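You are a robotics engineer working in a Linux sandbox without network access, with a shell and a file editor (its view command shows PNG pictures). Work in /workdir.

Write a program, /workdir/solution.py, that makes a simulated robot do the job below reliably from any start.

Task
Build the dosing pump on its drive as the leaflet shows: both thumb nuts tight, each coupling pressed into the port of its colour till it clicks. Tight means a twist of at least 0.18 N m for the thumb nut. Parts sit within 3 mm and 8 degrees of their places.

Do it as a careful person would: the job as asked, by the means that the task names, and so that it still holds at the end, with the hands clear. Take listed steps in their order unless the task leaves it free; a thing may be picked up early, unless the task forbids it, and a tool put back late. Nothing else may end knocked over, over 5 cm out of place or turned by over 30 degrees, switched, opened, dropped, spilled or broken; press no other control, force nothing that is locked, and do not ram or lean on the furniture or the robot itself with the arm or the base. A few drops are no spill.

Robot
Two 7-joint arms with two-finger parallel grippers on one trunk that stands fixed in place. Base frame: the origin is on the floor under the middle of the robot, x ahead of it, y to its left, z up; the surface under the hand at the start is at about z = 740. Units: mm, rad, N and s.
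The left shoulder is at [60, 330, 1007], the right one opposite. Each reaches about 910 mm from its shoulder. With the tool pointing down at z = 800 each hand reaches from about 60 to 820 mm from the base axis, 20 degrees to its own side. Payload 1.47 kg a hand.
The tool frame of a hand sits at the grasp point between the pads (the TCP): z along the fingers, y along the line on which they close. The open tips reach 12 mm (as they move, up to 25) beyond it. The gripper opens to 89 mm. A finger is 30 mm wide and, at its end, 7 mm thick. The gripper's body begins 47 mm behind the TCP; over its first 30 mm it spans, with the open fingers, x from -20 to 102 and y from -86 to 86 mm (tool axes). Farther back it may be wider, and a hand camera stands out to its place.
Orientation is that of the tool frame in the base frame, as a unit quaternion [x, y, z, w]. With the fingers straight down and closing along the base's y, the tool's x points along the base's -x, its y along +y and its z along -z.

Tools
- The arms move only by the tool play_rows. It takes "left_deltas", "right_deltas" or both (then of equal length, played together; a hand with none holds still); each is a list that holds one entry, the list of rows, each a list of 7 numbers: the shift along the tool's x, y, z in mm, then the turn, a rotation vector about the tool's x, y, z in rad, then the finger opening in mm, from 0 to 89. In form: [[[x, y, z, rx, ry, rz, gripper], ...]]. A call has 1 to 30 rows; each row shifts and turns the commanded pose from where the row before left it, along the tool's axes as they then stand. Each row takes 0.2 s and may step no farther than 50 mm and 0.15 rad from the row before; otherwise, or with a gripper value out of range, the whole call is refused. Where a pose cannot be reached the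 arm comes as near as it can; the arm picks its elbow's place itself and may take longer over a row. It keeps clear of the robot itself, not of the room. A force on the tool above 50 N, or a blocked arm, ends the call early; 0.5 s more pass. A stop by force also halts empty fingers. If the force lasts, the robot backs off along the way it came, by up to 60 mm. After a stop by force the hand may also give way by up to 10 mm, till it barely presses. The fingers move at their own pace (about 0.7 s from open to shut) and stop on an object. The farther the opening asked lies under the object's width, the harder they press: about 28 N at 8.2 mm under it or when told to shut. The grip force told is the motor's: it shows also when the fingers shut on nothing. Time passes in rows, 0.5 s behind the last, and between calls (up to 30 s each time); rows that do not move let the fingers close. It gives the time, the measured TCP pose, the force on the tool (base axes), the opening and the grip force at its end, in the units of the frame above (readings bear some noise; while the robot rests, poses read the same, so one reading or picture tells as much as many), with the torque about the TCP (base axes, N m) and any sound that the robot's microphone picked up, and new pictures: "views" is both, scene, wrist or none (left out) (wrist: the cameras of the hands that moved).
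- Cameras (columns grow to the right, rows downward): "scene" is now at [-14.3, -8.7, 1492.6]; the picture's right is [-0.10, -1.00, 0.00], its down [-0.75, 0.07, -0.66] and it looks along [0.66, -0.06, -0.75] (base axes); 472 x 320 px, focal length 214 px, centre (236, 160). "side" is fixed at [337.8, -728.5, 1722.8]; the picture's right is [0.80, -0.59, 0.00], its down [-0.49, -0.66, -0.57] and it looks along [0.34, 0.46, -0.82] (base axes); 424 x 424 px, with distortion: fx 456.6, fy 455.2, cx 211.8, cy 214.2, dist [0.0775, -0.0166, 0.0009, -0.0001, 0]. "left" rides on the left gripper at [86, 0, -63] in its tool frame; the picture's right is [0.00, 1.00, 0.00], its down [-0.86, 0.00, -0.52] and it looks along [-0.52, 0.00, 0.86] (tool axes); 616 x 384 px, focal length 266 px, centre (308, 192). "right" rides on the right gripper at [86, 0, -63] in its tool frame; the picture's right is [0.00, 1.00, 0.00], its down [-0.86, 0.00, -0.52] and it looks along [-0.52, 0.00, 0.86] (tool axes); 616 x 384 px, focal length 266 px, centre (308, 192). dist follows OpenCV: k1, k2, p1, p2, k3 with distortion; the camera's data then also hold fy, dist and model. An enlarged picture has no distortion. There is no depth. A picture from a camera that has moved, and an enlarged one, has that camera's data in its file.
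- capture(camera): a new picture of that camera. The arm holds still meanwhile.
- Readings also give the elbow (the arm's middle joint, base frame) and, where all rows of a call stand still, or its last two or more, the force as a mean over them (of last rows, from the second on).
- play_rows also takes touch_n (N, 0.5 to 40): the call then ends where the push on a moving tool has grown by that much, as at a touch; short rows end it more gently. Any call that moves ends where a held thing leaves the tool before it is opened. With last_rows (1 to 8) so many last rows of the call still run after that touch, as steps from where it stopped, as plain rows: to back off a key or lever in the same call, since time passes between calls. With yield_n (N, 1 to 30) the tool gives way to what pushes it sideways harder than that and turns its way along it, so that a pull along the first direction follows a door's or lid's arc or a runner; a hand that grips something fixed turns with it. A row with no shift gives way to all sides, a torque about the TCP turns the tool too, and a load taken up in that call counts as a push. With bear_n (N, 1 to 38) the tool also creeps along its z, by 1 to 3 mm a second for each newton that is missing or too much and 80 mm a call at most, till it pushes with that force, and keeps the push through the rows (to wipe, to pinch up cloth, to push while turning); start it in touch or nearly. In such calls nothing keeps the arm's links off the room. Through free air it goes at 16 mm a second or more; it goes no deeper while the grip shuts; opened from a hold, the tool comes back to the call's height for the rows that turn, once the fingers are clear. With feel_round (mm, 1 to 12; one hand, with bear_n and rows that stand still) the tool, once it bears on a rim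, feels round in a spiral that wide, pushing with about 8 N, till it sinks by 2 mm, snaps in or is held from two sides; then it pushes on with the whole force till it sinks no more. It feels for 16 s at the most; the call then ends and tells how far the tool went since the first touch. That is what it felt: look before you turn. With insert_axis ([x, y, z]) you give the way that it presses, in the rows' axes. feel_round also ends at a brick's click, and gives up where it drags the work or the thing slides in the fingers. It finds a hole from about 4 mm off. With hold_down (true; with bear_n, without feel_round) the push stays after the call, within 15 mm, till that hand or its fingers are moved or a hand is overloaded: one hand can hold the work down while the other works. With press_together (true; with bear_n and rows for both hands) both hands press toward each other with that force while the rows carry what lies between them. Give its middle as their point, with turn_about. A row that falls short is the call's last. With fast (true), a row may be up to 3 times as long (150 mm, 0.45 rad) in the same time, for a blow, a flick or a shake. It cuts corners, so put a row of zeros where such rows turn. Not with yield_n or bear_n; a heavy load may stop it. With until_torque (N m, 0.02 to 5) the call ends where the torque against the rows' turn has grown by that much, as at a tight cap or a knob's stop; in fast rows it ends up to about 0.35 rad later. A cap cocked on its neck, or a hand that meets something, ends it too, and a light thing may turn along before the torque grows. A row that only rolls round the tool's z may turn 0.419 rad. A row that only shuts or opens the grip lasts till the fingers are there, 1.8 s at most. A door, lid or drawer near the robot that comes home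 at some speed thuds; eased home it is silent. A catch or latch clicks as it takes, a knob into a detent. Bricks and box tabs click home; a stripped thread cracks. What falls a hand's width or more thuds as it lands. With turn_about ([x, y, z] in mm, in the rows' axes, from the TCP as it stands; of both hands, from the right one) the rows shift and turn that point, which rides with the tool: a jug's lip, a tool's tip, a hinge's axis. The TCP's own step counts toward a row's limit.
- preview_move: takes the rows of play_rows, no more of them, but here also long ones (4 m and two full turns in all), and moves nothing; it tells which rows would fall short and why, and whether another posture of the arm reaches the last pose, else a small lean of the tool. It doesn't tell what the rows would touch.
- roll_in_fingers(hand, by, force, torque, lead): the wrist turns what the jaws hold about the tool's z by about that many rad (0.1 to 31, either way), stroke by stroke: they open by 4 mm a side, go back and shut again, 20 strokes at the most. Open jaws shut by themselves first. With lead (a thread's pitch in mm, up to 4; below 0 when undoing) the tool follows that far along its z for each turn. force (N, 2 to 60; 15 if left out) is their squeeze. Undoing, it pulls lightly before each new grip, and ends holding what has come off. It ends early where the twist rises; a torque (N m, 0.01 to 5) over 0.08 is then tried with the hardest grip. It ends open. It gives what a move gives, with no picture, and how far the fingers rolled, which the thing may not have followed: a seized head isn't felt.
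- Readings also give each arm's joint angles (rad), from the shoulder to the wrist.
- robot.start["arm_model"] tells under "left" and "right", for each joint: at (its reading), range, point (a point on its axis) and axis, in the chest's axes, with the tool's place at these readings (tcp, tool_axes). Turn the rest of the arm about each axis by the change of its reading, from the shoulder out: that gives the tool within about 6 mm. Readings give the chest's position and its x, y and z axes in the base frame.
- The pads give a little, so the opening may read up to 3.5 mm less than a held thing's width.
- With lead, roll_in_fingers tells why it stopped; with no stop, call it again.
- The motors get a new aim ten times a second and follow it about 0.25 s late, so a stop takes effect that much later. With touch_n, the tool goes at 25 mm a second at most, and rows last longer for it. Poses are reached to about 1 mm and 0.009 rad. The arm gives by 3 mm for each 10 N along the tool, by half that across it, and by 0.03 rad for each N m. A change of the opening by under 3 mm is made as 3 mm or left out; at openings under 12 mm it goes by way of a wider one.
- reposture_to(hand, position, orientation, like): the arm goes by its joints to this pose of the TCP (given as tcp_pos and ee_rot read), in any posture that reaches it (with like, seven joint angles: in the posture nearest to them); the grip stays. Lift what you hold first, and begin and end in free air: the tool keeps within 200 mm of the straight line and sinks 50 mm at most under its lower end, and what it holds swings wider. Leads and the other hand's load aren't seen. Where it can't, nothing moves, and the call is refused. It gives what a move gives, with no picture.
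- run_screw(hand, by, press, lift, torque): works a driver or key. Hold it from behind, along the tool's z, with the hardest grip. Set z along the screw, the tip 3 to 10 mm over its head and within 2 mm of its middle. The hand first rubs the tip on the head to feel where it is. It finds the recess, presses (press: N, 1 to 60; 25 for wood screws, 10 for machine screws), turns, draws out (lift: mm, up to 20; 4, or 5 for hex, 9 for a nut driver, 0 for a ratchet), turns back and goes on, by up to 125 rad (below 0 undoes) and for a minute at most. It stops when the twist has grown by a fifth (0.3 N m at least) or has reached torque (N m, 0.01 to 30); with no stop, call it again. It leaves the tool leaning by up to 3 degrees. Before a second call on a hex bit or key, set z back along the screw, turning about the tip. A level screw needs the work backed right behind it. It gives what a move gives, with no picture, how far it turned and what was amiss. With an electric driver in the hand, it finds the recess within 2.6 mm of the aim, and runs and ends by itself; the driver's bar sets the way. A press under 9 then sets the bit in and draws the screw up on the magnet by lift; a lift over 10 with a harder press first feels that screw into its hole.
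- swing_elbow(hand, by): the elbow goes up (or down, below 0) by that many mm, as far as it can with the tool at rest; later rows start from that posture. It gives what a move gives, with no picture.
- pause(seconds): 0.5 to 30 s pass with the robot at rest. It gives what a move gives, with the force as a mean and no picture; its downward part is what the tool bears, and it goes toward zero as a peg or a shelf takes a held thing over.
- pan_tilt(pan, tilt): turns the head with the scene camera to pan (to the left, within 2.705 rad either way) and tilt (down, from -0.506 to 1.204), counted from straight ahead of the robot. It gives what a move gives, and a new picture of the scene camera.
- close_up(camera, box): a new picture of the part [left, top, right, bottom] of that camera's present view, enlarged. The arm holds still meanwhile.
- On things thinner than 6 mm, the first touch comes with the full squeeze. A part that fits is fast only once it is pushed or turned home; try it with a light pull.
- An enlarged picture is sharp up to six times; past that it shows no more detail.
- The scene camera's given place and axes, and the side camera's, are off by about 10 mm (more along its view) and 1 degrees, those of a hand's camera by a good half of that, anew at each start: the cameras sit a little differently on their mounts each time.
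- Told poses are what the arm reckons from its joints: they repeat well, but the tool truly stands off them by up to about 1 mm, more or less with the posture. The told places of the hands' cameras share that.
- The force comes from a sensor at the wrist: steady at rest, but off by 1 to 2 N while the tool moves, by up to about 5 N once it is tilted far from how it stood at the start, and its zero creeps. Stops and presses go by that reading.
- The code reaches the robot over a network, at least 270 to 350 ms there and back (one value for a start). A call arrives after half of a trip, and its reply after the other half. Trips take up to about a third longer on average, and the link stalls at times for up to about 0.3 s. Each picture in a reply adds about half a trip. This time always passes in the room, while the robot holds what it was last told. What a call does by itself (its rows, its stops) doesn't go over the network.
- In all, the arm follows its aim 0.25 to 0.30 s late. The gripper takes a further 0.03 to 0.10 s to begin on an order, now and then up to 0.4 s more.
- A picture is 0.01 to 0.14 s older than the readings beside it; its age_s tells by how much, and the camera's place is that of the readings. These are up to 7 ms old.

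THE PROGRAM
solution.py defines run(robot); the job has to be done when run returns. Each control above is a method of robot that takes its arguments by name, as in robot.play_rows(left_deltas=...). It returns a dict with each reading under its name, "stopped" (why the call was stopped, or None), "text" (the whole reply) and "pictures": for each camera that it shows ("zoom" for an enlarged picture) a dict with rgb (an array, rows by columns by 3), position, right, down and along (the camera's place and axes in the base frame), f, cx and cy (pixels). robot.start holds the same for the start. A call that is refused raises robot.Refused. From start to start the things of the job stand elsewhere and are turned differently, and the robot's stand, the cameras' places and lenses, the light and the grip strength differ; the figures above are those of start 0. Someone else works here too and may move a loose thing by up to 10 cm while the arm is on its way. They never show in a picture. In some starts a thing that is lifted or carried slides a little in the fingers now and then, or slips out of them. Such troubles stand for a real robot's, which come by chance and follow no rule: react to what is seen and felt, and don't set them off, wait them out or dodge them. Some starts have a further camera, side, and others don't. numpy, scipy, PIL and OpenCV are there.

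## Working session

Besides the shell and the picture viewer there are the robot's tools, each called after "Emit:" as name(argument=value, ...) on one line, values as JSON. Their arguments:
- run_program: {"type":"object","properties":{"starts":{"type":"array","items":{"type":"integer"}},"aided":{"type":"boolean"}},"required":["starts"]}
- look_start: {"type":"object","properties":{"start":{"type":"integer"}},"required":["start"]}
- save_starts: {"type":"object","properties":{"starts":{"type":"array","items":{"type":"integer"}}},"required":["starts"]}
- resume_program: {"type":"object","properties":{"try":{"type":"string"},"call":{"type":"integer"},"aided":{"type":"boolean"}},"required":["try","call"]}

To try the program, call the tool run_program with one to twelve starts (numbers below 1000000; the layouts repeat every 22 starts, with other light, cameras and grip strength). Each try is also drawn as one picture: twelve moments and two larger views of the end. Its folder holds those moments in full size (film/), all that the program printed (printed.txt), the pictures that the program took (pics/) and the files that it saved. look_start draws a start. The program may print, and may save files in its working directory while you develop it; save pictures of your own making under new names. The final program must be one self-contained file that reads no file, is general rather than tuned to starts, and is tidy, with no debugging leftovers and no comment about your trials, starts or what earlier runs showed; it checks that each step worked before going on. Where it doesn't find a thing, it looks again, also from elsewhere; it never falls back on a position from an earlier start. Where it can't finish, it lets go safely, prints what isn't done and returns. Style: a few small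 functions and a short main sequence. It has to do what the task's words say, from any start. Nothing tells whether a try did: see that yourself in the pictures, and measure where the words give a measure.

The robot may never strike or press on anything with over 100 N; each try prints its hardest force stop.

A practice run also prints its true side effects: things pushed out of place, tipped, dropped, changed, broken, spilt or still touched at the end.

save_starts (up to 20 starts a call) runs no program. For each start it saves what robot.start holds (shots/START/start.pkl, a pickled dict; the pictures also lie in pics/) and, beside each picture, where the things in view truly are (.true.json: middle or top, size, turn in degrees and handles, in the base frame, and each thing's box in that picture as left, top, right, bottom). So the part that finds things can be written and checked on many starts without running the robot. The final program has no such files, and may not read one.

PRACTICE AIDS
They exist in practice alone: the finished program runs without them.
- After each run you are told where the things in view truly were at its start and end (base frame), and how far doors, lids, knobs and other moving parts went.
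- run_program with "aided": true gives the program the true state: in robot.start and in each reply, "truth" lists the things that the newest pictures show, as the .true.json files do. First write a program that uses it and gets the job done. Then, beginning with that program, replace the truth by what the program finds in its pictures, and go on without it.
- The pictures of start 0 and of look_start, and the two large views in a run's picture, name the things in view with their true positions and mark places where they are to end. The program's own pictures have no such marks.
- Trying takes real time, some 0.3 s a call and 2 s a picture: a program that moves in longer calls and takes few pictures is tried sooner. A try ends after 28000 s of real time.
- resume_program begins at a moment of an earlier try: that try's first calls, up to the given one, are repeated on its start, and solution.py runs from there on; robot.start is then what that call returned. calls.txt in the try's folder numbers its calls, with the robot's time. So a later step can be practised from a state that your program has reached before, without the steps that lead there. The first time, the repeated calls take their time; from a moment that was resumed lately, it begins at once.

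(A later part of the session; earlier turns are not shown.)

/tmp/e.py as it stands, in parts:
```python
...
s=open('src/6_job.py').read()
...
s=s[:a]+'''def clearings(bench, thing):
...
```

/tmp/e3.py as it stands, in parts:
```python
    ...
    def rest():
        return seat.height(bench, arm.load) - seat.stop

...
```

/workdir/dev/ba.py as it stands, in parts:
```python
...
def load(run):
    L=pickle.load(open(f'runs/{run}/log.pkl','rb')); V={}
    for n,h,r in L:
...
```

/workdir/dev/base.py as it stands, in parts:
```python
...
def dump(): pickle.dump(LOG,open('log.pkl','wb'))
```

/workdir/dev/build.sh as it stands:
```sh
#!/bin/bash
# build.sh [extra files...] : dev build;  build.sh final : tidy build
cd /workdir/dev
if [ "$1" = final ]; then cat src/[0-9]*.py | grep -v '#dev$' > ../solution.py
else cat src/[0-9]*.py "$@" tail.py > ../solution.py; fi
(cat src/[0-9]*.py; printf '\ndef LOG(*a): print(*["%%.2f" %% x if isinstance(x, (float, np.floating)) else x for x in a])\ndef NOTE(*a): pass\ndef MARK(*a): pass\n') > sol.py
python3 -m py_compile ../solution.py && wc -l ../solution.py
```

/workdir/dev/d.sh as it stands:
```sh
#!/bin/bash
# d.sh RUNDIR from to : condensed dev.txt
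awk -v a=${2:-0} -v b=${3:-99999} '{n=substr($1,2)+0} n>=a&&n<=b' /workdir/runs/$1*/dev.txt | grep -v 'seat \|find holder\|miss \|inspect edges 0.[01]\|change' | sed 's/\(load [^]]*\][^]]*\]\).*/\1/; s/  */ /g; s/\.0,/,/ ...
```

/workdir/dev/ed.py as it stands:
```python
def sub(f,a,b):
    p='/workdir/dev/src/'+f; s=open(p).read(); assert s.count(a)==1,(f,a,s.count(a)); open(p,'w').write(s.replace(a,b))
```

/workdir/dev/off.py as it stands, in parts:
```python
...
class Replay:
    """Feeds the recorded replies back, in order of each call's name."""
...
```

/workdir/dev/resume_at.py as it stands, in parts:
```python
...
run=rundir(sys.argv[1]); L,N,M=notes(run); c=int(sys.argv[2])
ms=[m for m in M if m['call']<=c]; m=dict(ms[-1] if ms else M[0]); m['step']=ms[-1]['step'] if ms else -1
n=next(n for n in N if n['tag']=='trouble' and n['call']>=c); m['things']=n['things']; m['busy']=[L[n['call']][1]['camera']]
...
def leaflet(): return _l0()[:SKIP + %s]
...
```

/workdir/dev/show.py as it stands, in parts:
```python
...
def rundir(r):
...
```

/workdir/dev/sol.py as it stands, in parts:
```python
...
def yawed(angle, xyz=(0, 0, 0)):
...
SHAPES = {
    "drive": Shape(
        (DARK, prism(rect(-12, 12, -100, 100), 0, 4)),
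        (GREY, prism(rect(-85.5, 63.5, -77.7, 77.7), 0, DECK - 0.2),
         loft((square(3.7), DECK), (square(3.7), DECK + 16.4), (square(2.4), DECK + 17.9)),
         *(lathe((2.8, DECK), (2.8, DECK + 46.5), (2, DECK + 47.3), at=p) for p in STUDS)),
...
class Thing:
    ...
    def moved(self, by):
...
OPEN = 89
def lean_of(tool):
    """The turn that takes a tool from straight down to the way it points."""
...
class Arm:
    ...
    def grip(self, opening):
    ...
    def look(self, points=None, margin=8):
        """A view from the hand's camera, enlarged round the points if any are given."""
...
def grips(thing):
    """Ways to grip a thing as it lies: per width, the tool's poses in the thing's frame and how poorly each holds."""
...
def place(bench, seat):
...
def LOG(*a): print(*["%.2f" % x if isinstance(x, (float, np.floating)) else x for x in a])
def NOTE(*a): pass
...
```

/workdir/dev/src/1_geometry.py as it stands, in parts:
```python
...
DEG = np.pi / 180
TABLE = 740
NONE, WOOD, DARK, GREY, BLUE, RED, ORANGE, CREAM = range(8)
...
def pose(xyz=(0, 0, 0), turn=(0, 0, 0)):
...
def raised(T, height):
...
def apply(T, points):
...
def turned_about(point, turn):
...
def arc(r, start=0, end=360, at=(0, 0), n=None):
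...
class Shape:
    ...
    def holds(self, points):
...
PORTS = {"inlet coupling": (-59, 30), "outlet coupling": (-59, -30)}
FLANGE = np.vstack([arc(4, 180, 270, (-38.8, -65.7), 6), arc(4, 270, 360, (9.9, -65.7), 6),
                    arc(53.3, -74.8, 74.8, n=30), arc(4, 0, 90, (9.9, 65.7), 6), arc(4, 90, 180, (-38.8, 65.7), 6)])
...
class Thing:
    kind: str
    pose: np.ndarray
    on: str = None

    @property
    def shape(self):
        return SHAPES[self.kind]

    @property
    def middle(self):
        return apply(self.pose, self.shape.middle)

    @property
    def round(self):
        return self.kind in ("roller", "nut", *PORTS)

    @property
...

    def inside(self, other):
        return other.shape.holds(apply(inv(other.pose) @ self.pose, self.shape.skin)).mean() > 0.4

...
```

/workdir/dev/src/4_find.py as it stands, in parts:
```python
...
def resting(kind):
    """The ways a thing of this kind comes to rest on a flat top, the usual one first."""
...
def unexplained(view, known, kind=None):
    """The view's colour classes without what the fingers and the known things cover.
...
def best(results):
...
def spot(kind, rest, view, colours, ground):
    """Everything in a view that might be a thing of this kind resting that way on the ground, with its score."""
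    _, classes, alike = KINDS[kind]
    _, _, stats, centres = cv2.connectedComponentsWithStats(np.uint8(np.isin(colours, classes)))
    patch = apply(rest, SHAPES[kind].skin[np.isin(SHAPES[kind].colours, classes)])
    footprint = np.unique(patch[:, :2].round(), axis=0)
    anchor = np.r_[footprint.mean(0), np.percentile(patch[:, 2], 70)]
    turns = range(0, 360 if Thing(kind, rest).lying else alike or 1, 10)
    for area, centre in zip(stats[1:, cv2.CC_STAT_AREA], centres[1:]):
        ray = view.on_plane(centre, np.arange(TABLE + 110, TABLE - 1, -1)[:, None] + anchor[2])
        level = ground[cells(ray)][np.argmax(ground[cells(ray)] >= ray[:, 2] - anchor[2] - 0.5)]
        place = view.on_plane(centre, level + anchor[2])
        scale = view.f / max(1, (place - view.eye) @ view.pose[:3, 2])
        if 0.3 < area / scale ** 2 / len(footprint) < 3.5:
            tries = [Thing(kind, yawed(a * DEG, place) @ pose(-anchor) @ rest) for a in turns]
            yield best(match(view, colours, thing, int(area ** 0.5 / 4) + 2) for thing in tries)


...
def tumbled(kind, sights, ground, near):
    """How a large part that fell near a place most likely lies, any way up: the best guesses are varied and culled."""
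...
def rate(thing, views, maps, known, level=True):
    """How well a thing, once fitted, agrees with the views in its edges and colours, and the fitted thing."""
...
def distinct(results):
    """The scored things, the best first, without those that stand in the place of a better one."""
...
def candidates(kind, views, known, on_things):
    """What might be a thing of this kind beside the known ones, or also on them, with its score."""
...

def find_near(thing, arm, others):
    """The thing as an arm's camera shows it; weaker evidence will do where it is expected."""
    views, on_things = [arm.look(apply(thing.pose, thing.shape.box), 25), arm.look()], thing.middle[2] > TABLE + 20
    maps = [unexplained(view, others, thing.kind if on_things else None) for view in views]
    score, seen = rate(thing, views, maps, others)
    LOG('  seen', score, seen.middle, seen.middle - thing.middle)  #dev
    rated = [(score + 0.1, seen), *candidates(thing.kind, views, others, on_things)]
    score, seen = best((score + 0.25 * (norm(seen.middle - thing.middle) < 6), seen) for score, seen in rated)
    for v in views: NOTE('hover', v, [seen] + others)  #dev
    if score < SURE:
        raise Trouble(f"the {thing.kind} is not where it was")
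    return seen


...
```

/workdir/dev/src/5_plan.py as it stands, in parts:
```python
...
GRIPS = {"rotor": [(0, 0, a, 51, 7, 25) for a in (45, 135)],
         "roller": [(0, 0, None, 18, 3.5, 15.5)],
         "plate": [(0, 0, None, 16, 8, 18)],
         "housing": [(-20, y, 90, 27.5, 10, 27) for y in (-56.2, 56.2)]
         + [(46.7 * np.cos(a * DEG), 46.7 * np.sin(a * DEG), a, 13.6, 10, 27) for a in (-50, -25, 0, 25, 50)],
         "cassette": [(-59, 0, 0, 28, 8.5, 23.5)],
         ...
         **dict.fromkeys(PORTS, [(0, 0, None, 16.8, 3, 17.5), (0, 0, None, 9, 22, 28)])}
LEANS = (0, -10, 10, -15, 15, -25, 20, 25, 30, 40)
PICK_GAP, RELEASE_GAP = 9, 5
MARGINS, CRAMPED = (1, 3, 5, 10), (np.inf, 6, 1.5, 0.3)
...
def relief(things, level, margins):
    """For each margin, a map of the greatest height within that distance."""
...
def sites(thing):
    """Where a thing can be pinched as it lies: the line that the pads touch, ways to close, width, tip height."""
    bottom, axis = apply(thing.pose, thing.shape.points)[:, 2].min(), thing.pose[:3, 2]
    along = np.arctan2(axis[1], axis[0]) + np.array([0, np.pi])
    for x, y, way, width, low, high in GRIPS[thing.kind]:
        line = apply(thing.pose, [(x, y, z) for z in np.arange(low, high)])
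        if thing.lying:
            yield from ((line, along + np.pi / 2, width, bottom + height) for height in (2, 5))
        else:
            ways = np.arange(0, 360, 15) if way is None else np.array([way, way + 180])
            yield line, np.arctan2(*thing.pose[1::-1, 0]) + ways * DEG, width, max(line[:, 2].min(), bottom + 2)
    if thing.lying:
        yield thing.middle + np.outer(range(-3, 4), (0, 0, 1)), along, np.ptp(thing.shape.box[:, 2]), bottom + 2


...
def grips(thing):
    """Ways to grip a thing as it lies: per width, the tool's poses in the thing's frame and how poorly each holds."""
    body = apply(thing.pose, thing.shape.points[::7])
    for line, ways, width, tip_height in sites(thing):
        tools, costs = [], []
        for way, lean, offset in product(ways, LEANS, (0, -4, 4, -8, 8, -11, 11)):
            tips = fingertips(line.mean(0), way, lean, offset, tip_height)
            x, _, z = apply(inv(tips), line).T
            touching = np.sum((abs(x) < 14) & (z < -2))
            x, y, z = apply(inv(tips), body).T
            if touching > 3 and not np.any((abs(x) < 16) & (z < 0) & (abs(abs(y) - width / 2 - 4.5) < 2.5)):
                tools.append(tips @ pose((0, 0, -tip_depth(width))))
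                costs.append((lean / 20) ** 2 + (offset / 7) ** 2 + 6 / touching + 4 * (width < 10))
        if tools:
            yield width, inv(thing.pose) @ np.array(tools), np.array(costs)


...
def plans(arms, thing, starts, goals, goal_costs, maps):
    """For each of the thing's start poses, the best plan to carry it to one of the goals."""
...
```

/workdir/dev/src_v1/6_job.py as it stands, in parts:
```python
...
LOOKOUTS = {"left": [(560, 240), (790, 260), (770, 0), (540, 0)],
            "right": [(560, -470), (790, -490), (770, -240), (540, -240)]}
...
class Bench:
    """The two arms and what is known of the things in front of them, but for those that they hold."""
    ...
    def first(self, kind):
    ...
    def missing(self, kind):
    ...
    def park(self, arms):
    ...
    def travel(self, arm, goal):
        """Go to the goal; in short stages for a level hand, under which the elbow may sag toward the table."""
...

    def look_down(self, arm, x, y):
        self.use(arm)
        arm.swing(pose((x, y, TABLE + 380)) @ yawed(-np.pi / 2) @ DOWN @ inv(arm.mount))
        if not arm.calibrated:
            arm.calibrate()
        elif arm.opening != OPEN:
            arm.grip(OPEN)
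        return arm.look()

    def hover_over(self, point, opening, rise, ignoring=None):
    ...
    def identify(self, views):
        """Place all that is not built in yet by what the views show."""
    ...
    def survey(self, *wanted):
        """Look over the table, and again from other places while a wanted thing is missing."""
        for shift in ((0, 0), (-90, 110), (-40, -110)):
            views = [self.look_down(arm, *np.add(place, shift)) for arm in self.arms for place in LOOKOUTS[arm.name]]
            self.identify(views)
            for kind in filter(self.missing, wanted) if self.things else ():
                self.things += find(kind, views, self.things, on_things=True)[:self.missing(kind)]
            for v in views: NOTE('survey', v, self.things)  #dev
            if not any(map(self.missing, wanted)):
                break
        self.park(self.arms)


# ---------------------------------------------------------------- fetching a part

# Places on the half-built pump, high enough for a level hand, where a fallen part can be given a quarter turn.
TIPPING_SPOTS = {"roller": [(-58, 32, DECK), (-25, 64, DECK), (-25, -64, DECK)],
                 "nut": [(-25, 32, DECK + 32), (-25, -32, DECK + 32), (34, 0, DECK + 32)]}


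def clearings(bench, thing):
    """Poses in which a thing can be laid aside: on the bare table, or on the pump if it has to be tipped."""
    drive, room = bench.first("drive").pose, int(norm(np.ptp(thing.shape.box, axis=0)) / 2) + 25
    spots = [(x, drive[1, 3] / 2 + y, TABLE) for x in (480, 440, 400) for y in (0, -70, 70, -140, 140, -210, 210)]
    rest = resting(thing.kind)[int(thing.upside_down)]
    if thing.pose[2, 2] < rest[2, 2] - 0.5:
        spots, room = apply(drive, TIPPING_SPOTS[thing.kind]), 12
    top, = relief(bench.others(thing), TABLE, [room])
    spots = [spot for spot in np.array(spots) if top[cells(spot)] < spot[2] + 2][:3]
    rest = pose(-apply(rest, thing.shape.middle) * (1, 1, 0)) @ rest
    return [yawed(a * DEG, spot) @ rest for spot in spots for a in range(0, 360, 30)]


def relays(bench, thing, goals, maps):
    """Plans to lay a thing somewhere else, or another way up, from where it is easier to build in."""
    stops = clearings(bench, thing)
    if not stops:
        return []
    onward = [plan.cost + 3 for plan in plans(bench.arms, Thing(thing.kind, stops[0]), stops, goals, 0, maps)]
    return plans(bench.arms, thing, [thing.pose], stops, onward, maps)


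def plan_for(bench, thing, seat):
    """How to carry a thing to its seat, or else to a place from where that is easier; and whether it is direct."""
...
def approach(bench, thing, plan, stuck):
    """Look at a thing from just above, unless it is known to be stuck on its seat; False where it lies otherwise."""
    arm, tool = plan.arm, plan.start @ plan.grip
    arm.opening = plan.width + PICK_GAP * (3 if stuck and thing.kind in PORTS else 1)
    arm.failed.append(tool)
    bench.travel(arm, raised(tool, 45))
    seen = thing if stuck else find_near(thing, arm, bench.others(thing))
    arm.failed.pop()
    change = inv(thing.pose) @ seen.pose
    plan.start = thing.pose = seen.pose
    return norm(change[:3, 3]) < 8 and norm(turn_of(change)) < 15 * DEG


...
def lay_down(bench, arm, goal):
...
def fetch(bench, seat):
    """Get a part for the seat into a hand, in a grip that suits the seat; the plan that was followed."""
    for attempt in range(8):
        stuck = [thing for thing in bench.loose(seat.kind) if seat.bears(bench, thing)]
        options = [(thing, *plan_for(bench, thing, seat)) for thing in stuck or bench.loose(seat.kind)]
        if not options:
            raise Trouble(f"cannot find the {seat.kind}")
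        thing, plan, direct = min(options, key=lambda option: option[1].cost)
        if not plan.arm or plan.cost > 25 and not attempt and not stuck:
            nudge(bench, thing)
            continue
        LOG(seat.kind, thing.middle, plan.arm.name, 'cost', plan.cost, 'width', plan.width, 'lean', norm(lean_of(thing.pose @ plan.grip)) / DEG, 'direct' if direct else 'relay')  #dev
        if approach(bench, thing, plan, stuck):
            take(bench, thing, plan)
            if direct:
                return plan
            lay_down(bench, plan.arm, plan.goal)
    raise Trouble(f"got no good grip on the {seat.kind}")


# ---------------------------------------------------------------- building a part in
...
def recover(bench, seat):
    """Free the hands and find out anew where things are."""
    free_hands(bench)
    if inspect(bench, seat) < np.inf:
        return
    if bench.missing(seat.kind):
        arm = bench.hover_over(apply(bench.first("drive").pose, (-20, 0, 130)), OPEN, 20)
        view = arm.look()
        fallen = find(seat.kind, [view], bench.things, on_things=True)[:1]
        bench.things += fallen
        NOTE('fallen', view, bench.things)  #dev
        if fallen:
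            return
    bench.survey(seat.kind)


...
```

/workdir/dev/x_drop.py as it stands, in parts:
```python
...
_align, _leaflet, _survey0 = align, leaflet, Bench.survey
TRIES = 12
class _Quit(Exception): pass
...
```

```bash
cd /workdir/dev && PYTHONPATH=. python3 - <<'E'
from ed import sub as _sub
def sub(f,a,b):
    try: _sub(f,a,b)
    except AssertionError as e: print('FAILED',e)
sub('4_find.py','''def find_near(''','''def find_fallen(kind, views, known, near):
    """A large part that fell, as it most likely lies: level, or else any way up on or against the known things."""
    maps, (ground,) = [unexplained(view, known, kind) for view in views], relief(known, TABLE, [0])
    free = [rate(tumbled(kind, zip(views, maps), ground, near), views, maps, known, level=False) for _ in range(3)]
    level = candidates(kind, views, known, on_things=True)
    LOG('  fallen', kind, [(round(float(s), 2), t.middle.round().tolist(), round(np.arccos(min(1, t.pose[2, 2])) / DEG)) for s, t in free + distinct(level)[:2]])  #dev
    return best(level + [(score - 0.05, thing) for score, thing in free])[1]


def find_near(''')
sub('4_find.py','''    views, on_things = [arm.look(apply(thing.pose, thing.shape.box), 25), arm.look()], thing.middle[2] > TABLE + 20
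    maps = [unexplained(view, others, thing.kind if on_things else None) for view in views]
    score, seen = rate(thing, views, maps, others)
''','''    views = [arm.look(apply(thing.pose, thing.shape.box), 25), arm.look()]
    on_things = thing.askew or thing.middle[2] > TABLE + 20
    maps = [unexplained(view, others, thing.kind if on_things else None) for view in views]
    score, seen = rate(thing, views, maps, others, level=thing.round or not on_things)
''')
sub('5_plan.py','''    """Ways to grip a thing as it lies: per width, the tool's poses in the thing's frame and how poorly each holds."""
''','''    """Ways to grip a thing as it lies: per width, the tool's poses in the thing's frame and how poorly each holds."""
    leans = LEANS + (STEEP_LEANS if thing.overturned else ())
    thing = thing if thing.round else Thing(thing.kind, pose(turn=(np.pi * thing.overturned, 0, 0)))
''')
sub('5_plan.py','product(ways, LEANS, (0,','product(ways, leans, (0,')
sub('5_plan.py','''LEANS = (0, -10, 10, -15, 15, -25, 20, 25, 30, 40)
''','''# The same for large parts that lie on their face.
RIM_GRIPS = {"rotor": [(0, 0, None, 64, -3, 14)],
             "plate": [(x, y, 90 * (y == 0), 47, 0, 12) for x, y in ((10, 0), (-10, 0), (0, 10), (0, -10))],
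             "cassette": [(-59, y, 0, 28, 0, depth) for y in (-52, -48, 48, 52) for depth in (13, 17, 21)],
             "cover": [(-14.5, y, 0, 57, 0, 12) for y in (-68, -63, 63, 68)]}
LEANS, STEEP_LEANS = (0, -10, 10, -15, 15, -25, 20, 25, 30, 40), (-40, -55, 50, 55, 60, -70, 70, -85, 85)
''')
sub('5_plan.py','in GRIPS[thing.kind]:','in (RIM_GRIPS if thing.overturned else GRIPS)[thing.kind]:')
sub('1_geometry.py','''    def inside(self, other):''','''    @property
    def overturned(self):
        return not self.round and self.pose[2, 2] < -0.25

    def inside(self, other):''')
sub('6_job.py','''    def look_down(self, arm, x, y):''','''    def look_down(self, arm, x, y, points=None):''')
sub('6_job.py','''            arm.grip(OPEN)
        return arm.look()
''','''            arm.grip(OPEN)
        return arm.look(points)
''')
sub('6_job.py','''                break
        self.park(self.arms)
''','''                break
        self.park(self.arms)

    def search(self, kind):
        """Look over the table for a large part that fell, then work out from enlarged views how it lies."""
        lookouts = [(arm, place) for arm in self.arms for place in LOOKOUTS[arm.name]]
        views = [self.look_down(arm, *place) for arm, place in lookouts]
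        self.identify(views)
        self.things = [thing for thing in self.things if thing.kind != kind]
        rough = find_fallen(kind, views, self.things, self.first("drive").middle)
        for v in views: NOTE('survey', v, self.things + [rough])  #dev
        around = rough.middle + np.outer((-1, 1), (1, 1, 0)) * (norm(rough.shape.box[0] - rough.shape.middle) + 20)
        nearest = np.argsort([norm(view.eye - rough.middle + (60, 0, 0)) for view in views])[:3]
        views = [self.look_down(lookouts[i][0], *lookouts[i][1], around) for i in sorted(nearest, reverse=True)]
        self.things.append(find_fallen(kind, views, self.things, rough.middle))
        for v in views: NOTE('study', v, self.things)  #dev
        self.park(self.arms)
''')
sub('6_job.py','''    rest = resting(thing.kind)[int(thing.upside_down)]
    if thing.pose[2, 2] < rest[2, 2] - 0.5:''','''    rest = resting(thing.kind)[int(thing.round and thing.upside_down)]
    if thing.round and thing.pose[2, 2] < rest[2, 2] - 0.5:''')
sub('6_job.py','''    if not stops:
        return []
''','''    if not stops:
        return []
    if thing.overturned:
        tips = [turned_about(thing.shape.middle, (*axis, 0)) for tilt in (40, 65, 110) for axis in arc(tilt * DEG, n=4)]
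        stops = np.array([stop @ raised(T, -apply(T, thing.shape.points)[:, 2].min()) for stop in stops for T in tips])
        return plans(bench.arms, thing, [thing.pose], stops, 10 * (1 - stops[:, 2, 2]) ** 2, maps)
''')
sub('6_job.py','''    arm.failed.append(tool)
    bench.travel(arm, raised(tool, 45))
''','''    arm.failed.append(tool)
    bench.travel(arm, tool @ pose((0, 0, -45)) if thing.askew else raised(tool, 45))
''')
sub('6_job.py','''        if not plan.arm or plan.cost > 25 and not attempt and not stuck:''','''        if not plan.arm or plan.cost > 25 and not (attempt or stuck or thing.askew):''')
sub('6_job.py','''            lay_down(bench, plan.arm, plan.goal)
''','''            lay_down(bench, plan.arm, plan.goal)
            if thing.askew:
                bench.search(thing.kind)
''')
sub('6_job.py','''        return
    if bench.missing(seat.kind):
        arm = bench.hover''','''        return
    if seat.kind not in ROUND:
        bench.search(seat.kind)
        return
    if bench.missing(seat.kind):
        arm = bench.hover''')
sub('1_geometry.py','''return self.kind in ("roller", "nut", *PORTS)''','''return self.kind in ROUND''')
sub('1_geometry.py','''FLANGE = np''','''ROUND = ("roller", "nut", *PORTS)
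FLANGE = np''')
E
./build.sh; OMP_NUM_THREADS=1 python3 resume_at.py 57_100 153 1
cat > t_plan2.py <<'E'
import sys,time; from show import *
cases=pickle.load(open('/tmp/cases.pkl','rb'))
b=Bench(Replay(rundir('57_100')))
for j in map(int,sys.argv[1].split(',')):
    C=cases[j]; k=C['kind']; t0=time.time()
    try: th=pickle.load(open(f'/tmp/th_{C["name"]}.pkl','rb'))
    except FileNotFoundError:
        th=find_fallen(k,C['views'],C['known'],C['known'][0].middle); pickle.dump(th,open(f'/tmp/th_{C["name"]}.pkl','wb'))
    b.things=C['known']+[th]; t1=time.time()
    p,direct=plan_for(b,th,next(s for s in leaflet() if s.kind==k))
    print(j,k,C['truth']['tilt'],'%.0f+%.0fs'%(t1-t0,time.time()-t1),'cost %.1f'%p.cost,direct,p.arm and (p.arm.name,*[round(norm(lean_of(T@p.grip))/DEG) for T in (p.start,p.goal)],round(np.arccos(p.goal[2,2])/DEG),p.grip[:3,3].round()),flush=True)
E
export OMP_NUM_THREADS=1; (python3 t_plan2.py 0,1,7,16,17 > /tmp/a.txt 2>&1 &  python3 t_plan2.py 15,20,23,25,26 > /tmp/b.txt 2>&1; wait); cat /tmp/a.txt /tmp/b.txt | sed 's/\.0,/,/g; s/\.0\]/]/g'
```

```text
1667 ../solution.py
1678 ../solution.py
057_start100 154
  find cassette [(0.59, [620, -338, 752], 1), (0.47, [595, -362, 752], 1)]
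  fallen cassette [(1.18, [617, -306, 782], 69), (1.19, [617, -306, 782], 69), (1.14, [617, -307, 782], 69), (0.59, [620, -338, 752], 0), (0.47, [595, -362, 752], 0)]
0 cassette 69 30+0s cost 4.5 True ('right', 59, 10, 0, array([-59.,  -5.,  35.]))
  find cassette []
  fallen cassette [(0.86, [646, -381, 755], 176), (0.84, [577, -330, 750], 174), (0.8, [577, -330, 751], 175)]
1 cassette 180 30+15s cost 9.5 False ('right', 34, 85, 65, array([-59.,  67.,  -8.]))
  find housing [(0.88, [660, -141, 830], 1), (0.56, [655, -126, 830], 1)]
  fallen housing [(1.38, [662, -141, 819], 16), (1.37, [662, -141, 819], 16), (1.36, [662, -141, 819], 16), (0.88, [660, -141, 830], 0), (0.56, [655, -126, 830], 0)]
7 housing 16 22+0s cost 3.5 True ('right', 16, 0, 0, array([-28., -56.,  35.]))
  find housing [(0.76, [620, -93, 806], 1)]
  fallen housing [(1.34, [622, -91, 801], 35), (1.36, [622, -91, 801], 35), (1.34, [622, -91, 801], 35), (0.76, [620, -93, 806], 0)]
16 housing 36 21+0s cost 3.7 True ('right', 41, 10, 0, array([-27., -56.,  37.]))
  find rotor [(1.13, [585, -98, 808], 1), (0.54, [1007, -59, 753], 1), (0.28, [607, -4, 806], 1), (0.26, [598, -215, 807], 1), (0.21, [669, -21, 806], 1), (0.17, [673, -201, 806], 1)]
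  fallen rotor [(1.11, [582, -98, 812], 10), (1.21, [580, -95, 816], 19), (1.23, [580, -95, 816], 19), (1.13, [585, -98, 808], 0), (0.54, [1007, -59, 753], 0)]
17 rotor 24 41+0s cost 0.5 True ('right', 19, 0, 0, array([ 0., -0., 30.]))
  find plate [(0.95, [489, -28, 750], 1), (0.93, [828, 196, 750], 1), (0.76, [487, -44, 749], 1)]
  fallen plate [(0.9, [493, -38, 754], 122), (0.93, [493, -37, 754], 122), (1.07, [488, -38, 752], 120), (0.95, [489, -28, 750], 0), (0.93, [828, 196, 750], 0)]
15 plate 134 20+2s cost inf True None
  find plate [(0.77, [984, -19, 750], 1), (0.48, [1024, -858, 750], 1), (0.44, [995, -397, 750], 1), (0.27, [649, -554, 773], 1)]
  fallen plate [(0.38, [571, -109, 820], 97), (0.65, [548, -106, 808], 11), (0.33, [588, -106, 825], 86), (0.77, [984, -19, 750], 0), (0.48, [1024, -858, 750], 0)]
20 plate 9 20+11s cost inf True None
  find housing [(0.9, [609, -146, 832], 1), (0.87, [612, -149, 806], 1), (0.48, [599, -160, 806], 1)]
  fallen housing [(1.29, [612, -144, 821], 17), (1.29, [612, -144, 821], 17), (1.31, [612, -144, 821], 17), (0.9, [609, -146, 832], 0), (0.87, [612, -149, 806], 0)]
23 housing 16 21+0s cost 3.2 True ('right', 17, 0, 0, array([-31., -56.,  35.]))
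  find housing [(0.75, [515, -121, 753], 1), (0.43, [502, -104, 754], 1)]
  fallen housing [(1.41, [513, -113, 781], 42), (1.41, [513, -113, 781], 42), (1.41, [513, -113, 781], 42), (0.75, [515, -121, 753], 0), (0.43, [502, -104, 754], 0)]
25 housing 42 21+0s cost 5.5 True ('right', 32, 10, 0, array([-25.,  56.,  37.]))
  find cover [(0.92, [729, -303, 751], 1), (0.73, [749, -287, 750], 1), (0.67, [718, -312, 750], 1), (0.3, [365, -773, 750], 1)]
  fallen cover [(1.36, [732, -301, 778], 24), (1.36, [732, -301, 778], 24), (1.36, [732, -301, 778], 24), (0.92, [729, -303, 751], 0), (0.73, [749, -287, 750], 0)]
26 cover 24 29+0s cost 1.0 True ('right', 24, 0, 0, array([-0.,  0., 33.]))
```

Emit:
resume_program(try="057_start100", call=154, aided=true)

```text
start 100: the program ran to its end; ended at 388 s after 5 calls; force stops 0; side effects: none; picture: runs/059_start100/film.png
truly, at the start (base frame, mm): pump rotor middle [389.0, 97.0, 753.0], turned -24.0 degrees; pump roller middle [437.0, -169.0, 748.0], turned 54.0 degrees; pump roller middle [619.0, -27.0, 748.0], turned 91.0 degrees; pump roller middle [448.0, -212.0, 748.0], turned 162.0 degrees; rotor plate middle [717.0, -191.0, 750.0], turned -84.0 degrees; pump housing middle [444.0, -390.0, 753.0], turned 49.0 degrees; tube cassette middle [651.0, -643.0, 752.0], turned -135.0 degrees; pump cover middle [721.0, -429.0, 750.0], turned -85.0 degrees; thumb nut middle [725.0, 194.0, 749.0], turned 34.0 degrees; thumb nut middle [751.0, -86.0, 749.0], turned 43.0 degrees; inlet coupling middle [690.0, 265.0, 748.0], turned 148.0 degrees; outlet coupling middle [618.0, 124.0, 748.0], turned 147.0 degrees
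truly, at the end (base frame, mm): pump rotor middle [610.0, -210.0, 808.0], turned 1.0 degrees; pump roller middle [595.0, -226.0, 807.0], turned 85.0 degrees; pump roller middle [626.0, -193.0, 807.0], turned 92.0 degrees; pump roller middle [594.0, -194.0, 807.0], turned 149.0 degrees; pump roller middle [627.0, -226.0, 807.0], turned 119.0 degrees; rotor plate middle [610.0, -210.0, 826.0], turned -88.0 degrees; pump housing middle [615.0, -209.0, 808.0], turned -90.0 degrees; tube cassette middle [617.0, -306.0, 782.0], turned -121.0 degrees; pump cover middle [721.0, -429.0, 750.0], turned -85.0 degrees; thumb nut middle [725.0, 194.0, 749.0], turned 34.0 degrees; thumb nut middle [751.0, -86.0, 749.0], turned 43.0 degrees; inlet coupling middle [690.0, 265.0, 748.0], turned 148.0 degrees; outlet coupling middle [618.0, 124.0, 748.0], turned 147.0 degrees; leaflet middle [892.0, -184.0, 873.0], turned -90.0 degrees; coupling holder middle [720.0, 70.0, 751.0], turned -90.0 degrees
^^^^^^^
  File "solution.py", line 1319, in goals
    return [raised(bench.first(self.base).pose, height) @ yawed(a * DEG, self.at)
                   ~~~~~~~~~~~^^^^^^^^^^^
  File "solution.py", line 1010, in first
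    return next(thing for thing in self.things if thing.kind == kind)
StopIteration

calls 6 cpu 0
```

```bash
cd /workdir/dev && sed -i "s/m\['step'\]=ms\[-1\]\['step'\] if ms else -1/m['step']=len(ms)-1/" resume_at.py && PYTHONPATH=. python3 - <<'E'
from ed import sub
sub('4_find.py','if 0.3 < area / scale ** 2 / len(footprint) < 3.5:','if place[0] < FAR_SIDE and 0.3 < area / scale ** 2 / len(footprint) < 3.5:')
sub('1_geometry.py','TABLE = 740','TABLE, FAR_SIDE = 740, 940')
E
OMP_NUM_THREADS=1 python3 resume_at.py 57_100 153 1
```

```text
1678 ../solution.py
057_start100 154
```

Emit:
resume_program(try="057_start100", call=154, aided=true)

```text
start 100: the program ran to its end; ended at 543 s after 60 calls; force stops 0; side effects: none; picture: runs/060_start100/film.png
truly, at the start (base frame, mm): pump rotor middle [389.0, 97.0, 753.0], turned -24.0 degrees; pump roller middle [437.0, -169.0, 748.0], turned 54.0 degrees; pump roller middle [619.0, -27.0, 748.0], turned 91.0 degrees; pump roller middle [448.0, -212.0, 748.0], turned 162.0 degrees; rotor plate middle [717.0, -191.0, 750.0], turned -84.0 degrees; pump housing middle [444.0, -390.0, 753.0], turned 49.0 degrees; tube cassette middle [651.0, -643.0, 752.0], turned -135.0 degrees; pump cover middle [721.0, -429.0, 750.0], turned -85.0 degrees; thumb nut middle [725.0, 194.0, 749.0], turned 34.0 degrees; thumb nut middle [751.0, -86.0, 749.0], turned 43.0 degrees; inlet coupling middle [690.0, 265.0, 748.0], turned 148.0 degrees; outlet coupling middle [618.0, 124.0, 748.0], turned 147.0 degrees
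truly, at the end (base frame, mm): pump rotor middle [610.0, -210.0, 808.0], turned 1.0 degrees; pump roller middle [595.0, -226.0, 807.0], turned 85.0 degrees; pump roller middle [626.0, -193.0, 807.0], turned 92.0 degrees; pump roller middle [594.0, -194.0, 807.0], turned 149.0 degrees; pump roller middle [627.0, -225.0, 807.0], turned 119.0 degrees; rotor plate middle [610.0, -210.0, 826.0], turned -88.0 degrees; pump housing middle [615.0, -209.0, 808.0], turned -90.0 degrees; tube cassette middle [595.0, -209.0, 807.0], turned -90.0 degrees; pump cover middle [721.0, -429.0, 750.0], turned -85.0 degrees; thumb nut middle [725.0, 194.0, 749.0], turned 34.0 degrees; thumb nut middle [751.0, -86.0, 749.0], turned 43.0 degrees; inlet coupling middle [690.0, 265.0, 748.0], turned 148.0 degrees; outlet coupling middle [618.0, 124.0, 748.0], turned 147.0 degrees
calls 61 cpu 91
```

```bash
cd /workdir && W=200 dev/d.sh 060_start100 | grep -v find; cd dev; cat > /tmp/t.py <<'E'
import sys,time; sys.path.insert(0,'/workdir/dev'); from show import *
cases=pickle.load(open('/tmp/cases.pkl','rb'))
b=Bench(Replay(rundir('57_100')))
C=cases[15]; rng=np.random.default_rng(1)
for k,tilt in [('plate',134),('plate',180),('rotor',180),('rotor',122),('cassette',180),('cover',168)]:
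  if len(sys.argv)>1 and k not in sys.argv: continue
  for yaw in (0,90,180,270):
    T=yawed(yaw*DEG+.2)@turned_about(SHAPES[k].middle,(tilt*DEG,0,0)); th=Thing(k,T)
    th=th.moved(pose((490 if k in('plate','rotor') else 450,-30,TABLE-apply(T,th.shape.points)[:,2].min())-th.middle*(1,1,0)))
    b.things=[t for t in C['known'] if t.kind!=k and t.on!=k]+[th]; t1=time.time()
    p,direct=plan_for(b,th,next(s for s in leaflet() if s.kind==k))
    print(k,tilt,yaw,sum(len(g[1]) for g in grips(th)),'%.0fs'%(time.time()-t1),'cost %.1f'%p.cost,p.arm and (p.arm.name,*[round(norm(lean_of(T@p.grip))/DEG) for T in (p.start,p.goal)],round(np.arccos(p.goal[2,2])/DEG),p.grip[:3,3].round()),flush=True)
E
export OMP_NUM_THREADS=1; (python3 /tmp/t.py plate cassette > /tmp/a.txt 2>&1 & python3 /tmp/t.py rotor cover >/tmp/b.txt 2>&1; wait); cat /tmp/a.txt /tmp/b.txt
```

```text
[29] fallen cassette [(1.18, [617, -306, 782], 69), (1.2, [617, -306, 782], 69), (1.21, [617, -306, 782], 69), (0.58, [620, -341, 752], 0), (0.47, [603, -362, 752], 0)]
[35] fallen cassette [(1.31, [617, -306, 782], 69), (1.29, [617, -306, 782], 69), (1.3, [617, -306, 782], 69), (0.46, [619, -329, 752], 0)]
[36] cassette [ 616.8 -306.2 782.0] right cost 4.5 width 28 lean 59.1 direct
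[45] seen 1.4 [ 616.4 -305.3 781.7] [-0.4 0.8 -0.2]
[47] grip 27.9 28 [ 0.1 -0.2 0.3]
[49] load 0.5 [ 0.2 0.2 -0.1] [ 0.1 -0.1 0.2]
[52] load 0.6 [-0.1 -0.2 -0.1] [ 0.2 0.0 -0.0]
[54] lower 33.7 left 4.5 [-0.3 -0.3 0.3] True
[54] seated 0.66
[58] inspect edges 0.7 colours 0.8 height 0.34
plate 134 0 880 3s cost 23.1 ('right', 6, 30, 110, array([ -0.,  -1., -16.]))
plate 134 90 880 5s cost 13.9 ('right', 9, 60, 65, array([  0.,  21., -14.]))
plate 134 180 880 2s cost inf None
plate 134 270 880 3s cost 16.8 ('left', 9, 60, 65, array([  0.,  21., -14.]))
plate 180 0 880 5s cost 21.4 ('left', 25, 45, 110, array([-16.,   0., -16.]))
plate 180 90 880 6s cost 21.4 ('left', 25, 45, 110, array([ -0., -16., -16.]))
plate 180 180 880 6s cost 21.4 ('left', 25, 45, 110, array([ 16.,   0., -16.]))
plate 180 270 880 6s cost 21.4 ('left', 25, 45, 110, array([ -0.,  16., -16.]))
cassette 180 0 1264 22s cost 8.5 ('right', 25, 90, 65, array([-59., -58., -12.]))
cassette 180 90 1264 13s cost 8.9 ('left', 30, 85, 65, array([-59., -67.,  -8.]))
cassette 180 180 1264 14s cost 8.7 ('right', 25, 90, 65, array([-59.,  58., -12.]))
cassette 180 270 1264 23s cost 8.5 ('right', 25, 90, 65, array([-59., -58., -12.]))
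rotor 180 0 3168 17s cost 13.5 ('left', 40, 75, 65, array([-10.,   0., -11.]))
rotor 180 90 3168 19s cost 13.5 ('left', 40, 75, 65, array([  0., -10., -11.]))
rotor 180 180 3168 19s cost 13.5 ('left', 40, 75, 65, array([ 10.,   0., -11.]))
rotor 180 270 3168 20s cost 13.5 ('left', 40, 75, 65, array([  0.,  10., -11.]))
rotor 122 0 3168 11s cost 13.5 ('left', 18, 75, 65, array([  0.,  10., -11.]))
rotor 122 90 3168 11s cost 12.4 ('left', 18, 75, 65, array([  0.,  10., -11.]))
rotor 122 180 3168 3s cost 27.8 ('left', 38, 46, 110, array([ 11.,  11., -11.]))
rotor 122 270 3168 5s cost 20.2 ('right', 13, 62, 65, array([ -3.,  13., -10.]))
cover 168 0 469 8s cost 5.9 ('right', 3, 100, 65, array([-15.,  71., -13.]))
cover 168 90 469 5s cost 19.2 ('left', 2, 80, 110, array([-14., -66., -13.]))
cover 168 180 469 8s cost 4.9 ('left', 3, 100, 65, array([-15.,  71., -13.]))
cover 168 270 469 7s cost 5.1 ('left', 3, 100, 65, array([-15.,  71., -13.]))
```

```bash
cd /workdir/dev && OMP_NUM_THREADS=1 python3 resume_at.py 58_101 161 1
```

```text
1678 ../solution.py
058_start101 162
```

Emit:
resume_program(try="058_start101", call=162, aided=true)

```text
start 101: the program ran to its end; ended at 723 s after 102 calls; force stops 0; side effects: none; picture: runs/061_start101/film.png
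truly, at the start (base frame, mm): pump rotor middle [398.0, -88.0, 753.0], turned -9.0 degrees; pump roller middle [509.0, 208.0, 748.0], turned 136.0 degrees; pump roller middle [546.0, -122.0, 748.0], turned 12.0 degrees; pump roller middle [625.0, 6.0, 748.0], turned -104.0 degrees; pump roller middle [780.0, 174.0, 748.0], turned -68.0 degrees; rotor plate middle [709.0, -6.0, 750.0], turned -109.0 degrees; pump housing middle [512.0, -291.0, 753.0], turned -31.0 degrees; tube cassette middle [744.0, -577.0, 752.0], turned -146.0 degrees; pump cover middle [739.0, -340.0, 750.0], turned 118.0 degrees; thumb nut middle [518.0, 118.0, 749.0], turned 103.0 degrees; thumb nut middle [740.0, 270.0, 749.0], turned 156.0 degrees; inlet coupling middle [787.0, 75.0, 748.0], turned 3.0 degrees; outlet coupling middle [651.0, 181.0, 748.0], turned 16.0 degrees
truly, at the end (base frame, mm): pump rotor middle [660.0, -160.0, 808.0], turned -2.0 degrees; pump roller middle [676.0, -144.0, 807.0], turned 154.0 degrees; pump roller middle [643.0, -176.0, 807.0], turned 70.0 degrees; pump roller middle [644.0, -143.0, 807.0], turned -165.0 degrees; pump roller middle [675.0, -177.0, 807.0], turned -68.0 degrees; rotor plate middle [659.0, -160.0, 826.0], turned -92.0 degrees; pump housing middle [665.0, -160.0, 808.0], turned -90.0 degrees; tube cassette middle [645.0, -161.0, 807.0], turned -90.0 degrees; pump cover middle [739.0, -340.0, 750.0], turned 118.0 degrees; thumb nut middle [518.0, 118.0, 749.0], turned 103.0 degrees; thumb nut middle [740.0, 270.0, 749.0], turned 156.0 degrees; inlet coupling middle [787.0, 75.0, 748.0], turned 3.0 degrees; outlet coupling middle [651.0, 181.0, 748.0], turned 16.0 degrees
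calls 103 cpu 160
```

```bash
cd /workdir && W=170 dev/d.sh 061_start101 | grep -v 'find\|load\|grip'; sed -i 's/^TRIES = 12/TRIES = 5/' dev/x_drop.py; sed -i "s/^RANGE = .*/RANGE = {'rotor': (0, 115), 'plate': (0, 105), 'housing': (0, 140), 'cassette': (0, 130), 'cover': (0, 130)}/" dev/x_drop.py; cat > /tmp/cfg.py <<'E'
SALT = 0
DROP = [{'housing': 1, 'cassette': 1, 'cover': 1, 'rotor': 1, 'plate': 1}]
E
dev/build.sh x_drop.py /tmp/cfg.py
```

```text
[29] fallen cassette [(0.85, [646, -382, 752], 177), (0.75, [651, -377, 753], 174), (0.91, [647, -385, 750], 178)]
[35] fallen cassette [(1.19, [642, -381, 749], 178), (1.19, [642, -381, 749], 178), (1.19, [642, -381, 749], 178)]
[36] cassette [ 642.3 -381.4 749.2 ] right cost 8.8 width 28 lean 29.1 relay
[39] seen 1.1 [ 646.0 -382.8 748.2] [ 3.7 -1.4 -0.9]
[52] lower 15 left 4.4 [ 0.3 -0.9 -0.1] True
[74] fallen cassette [(1.28, [480, -251, 752], 2), (1.28, [480, -251, 752], 2), (1.16, [481, -251, 750], 6), (1.2, [480, -250, 752], 0)]
[81] fallen cassette [(1.31, [480, -251, 752], 1), (1.31, [480, -251, 752], 1), (1.32, [480, -251, 752], 1), (0.92, [482, -254, 752], 0)]
[82] cassette [ 479.9 -250.6 751.9] left cost 3.3 width 28 lean 14.9 direct
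[86] seen 1.6 [ 483.8 -251.1 751.3] [ 3.9 -0.5 -0.6]
[95] lower 33.2 left 4.8 [ 0.9 -0.2 0.5] True
[95] seated 1.47
[99] inspect edges 0.7 colours 0.8 height 0.32
1706 ../solution.py
```

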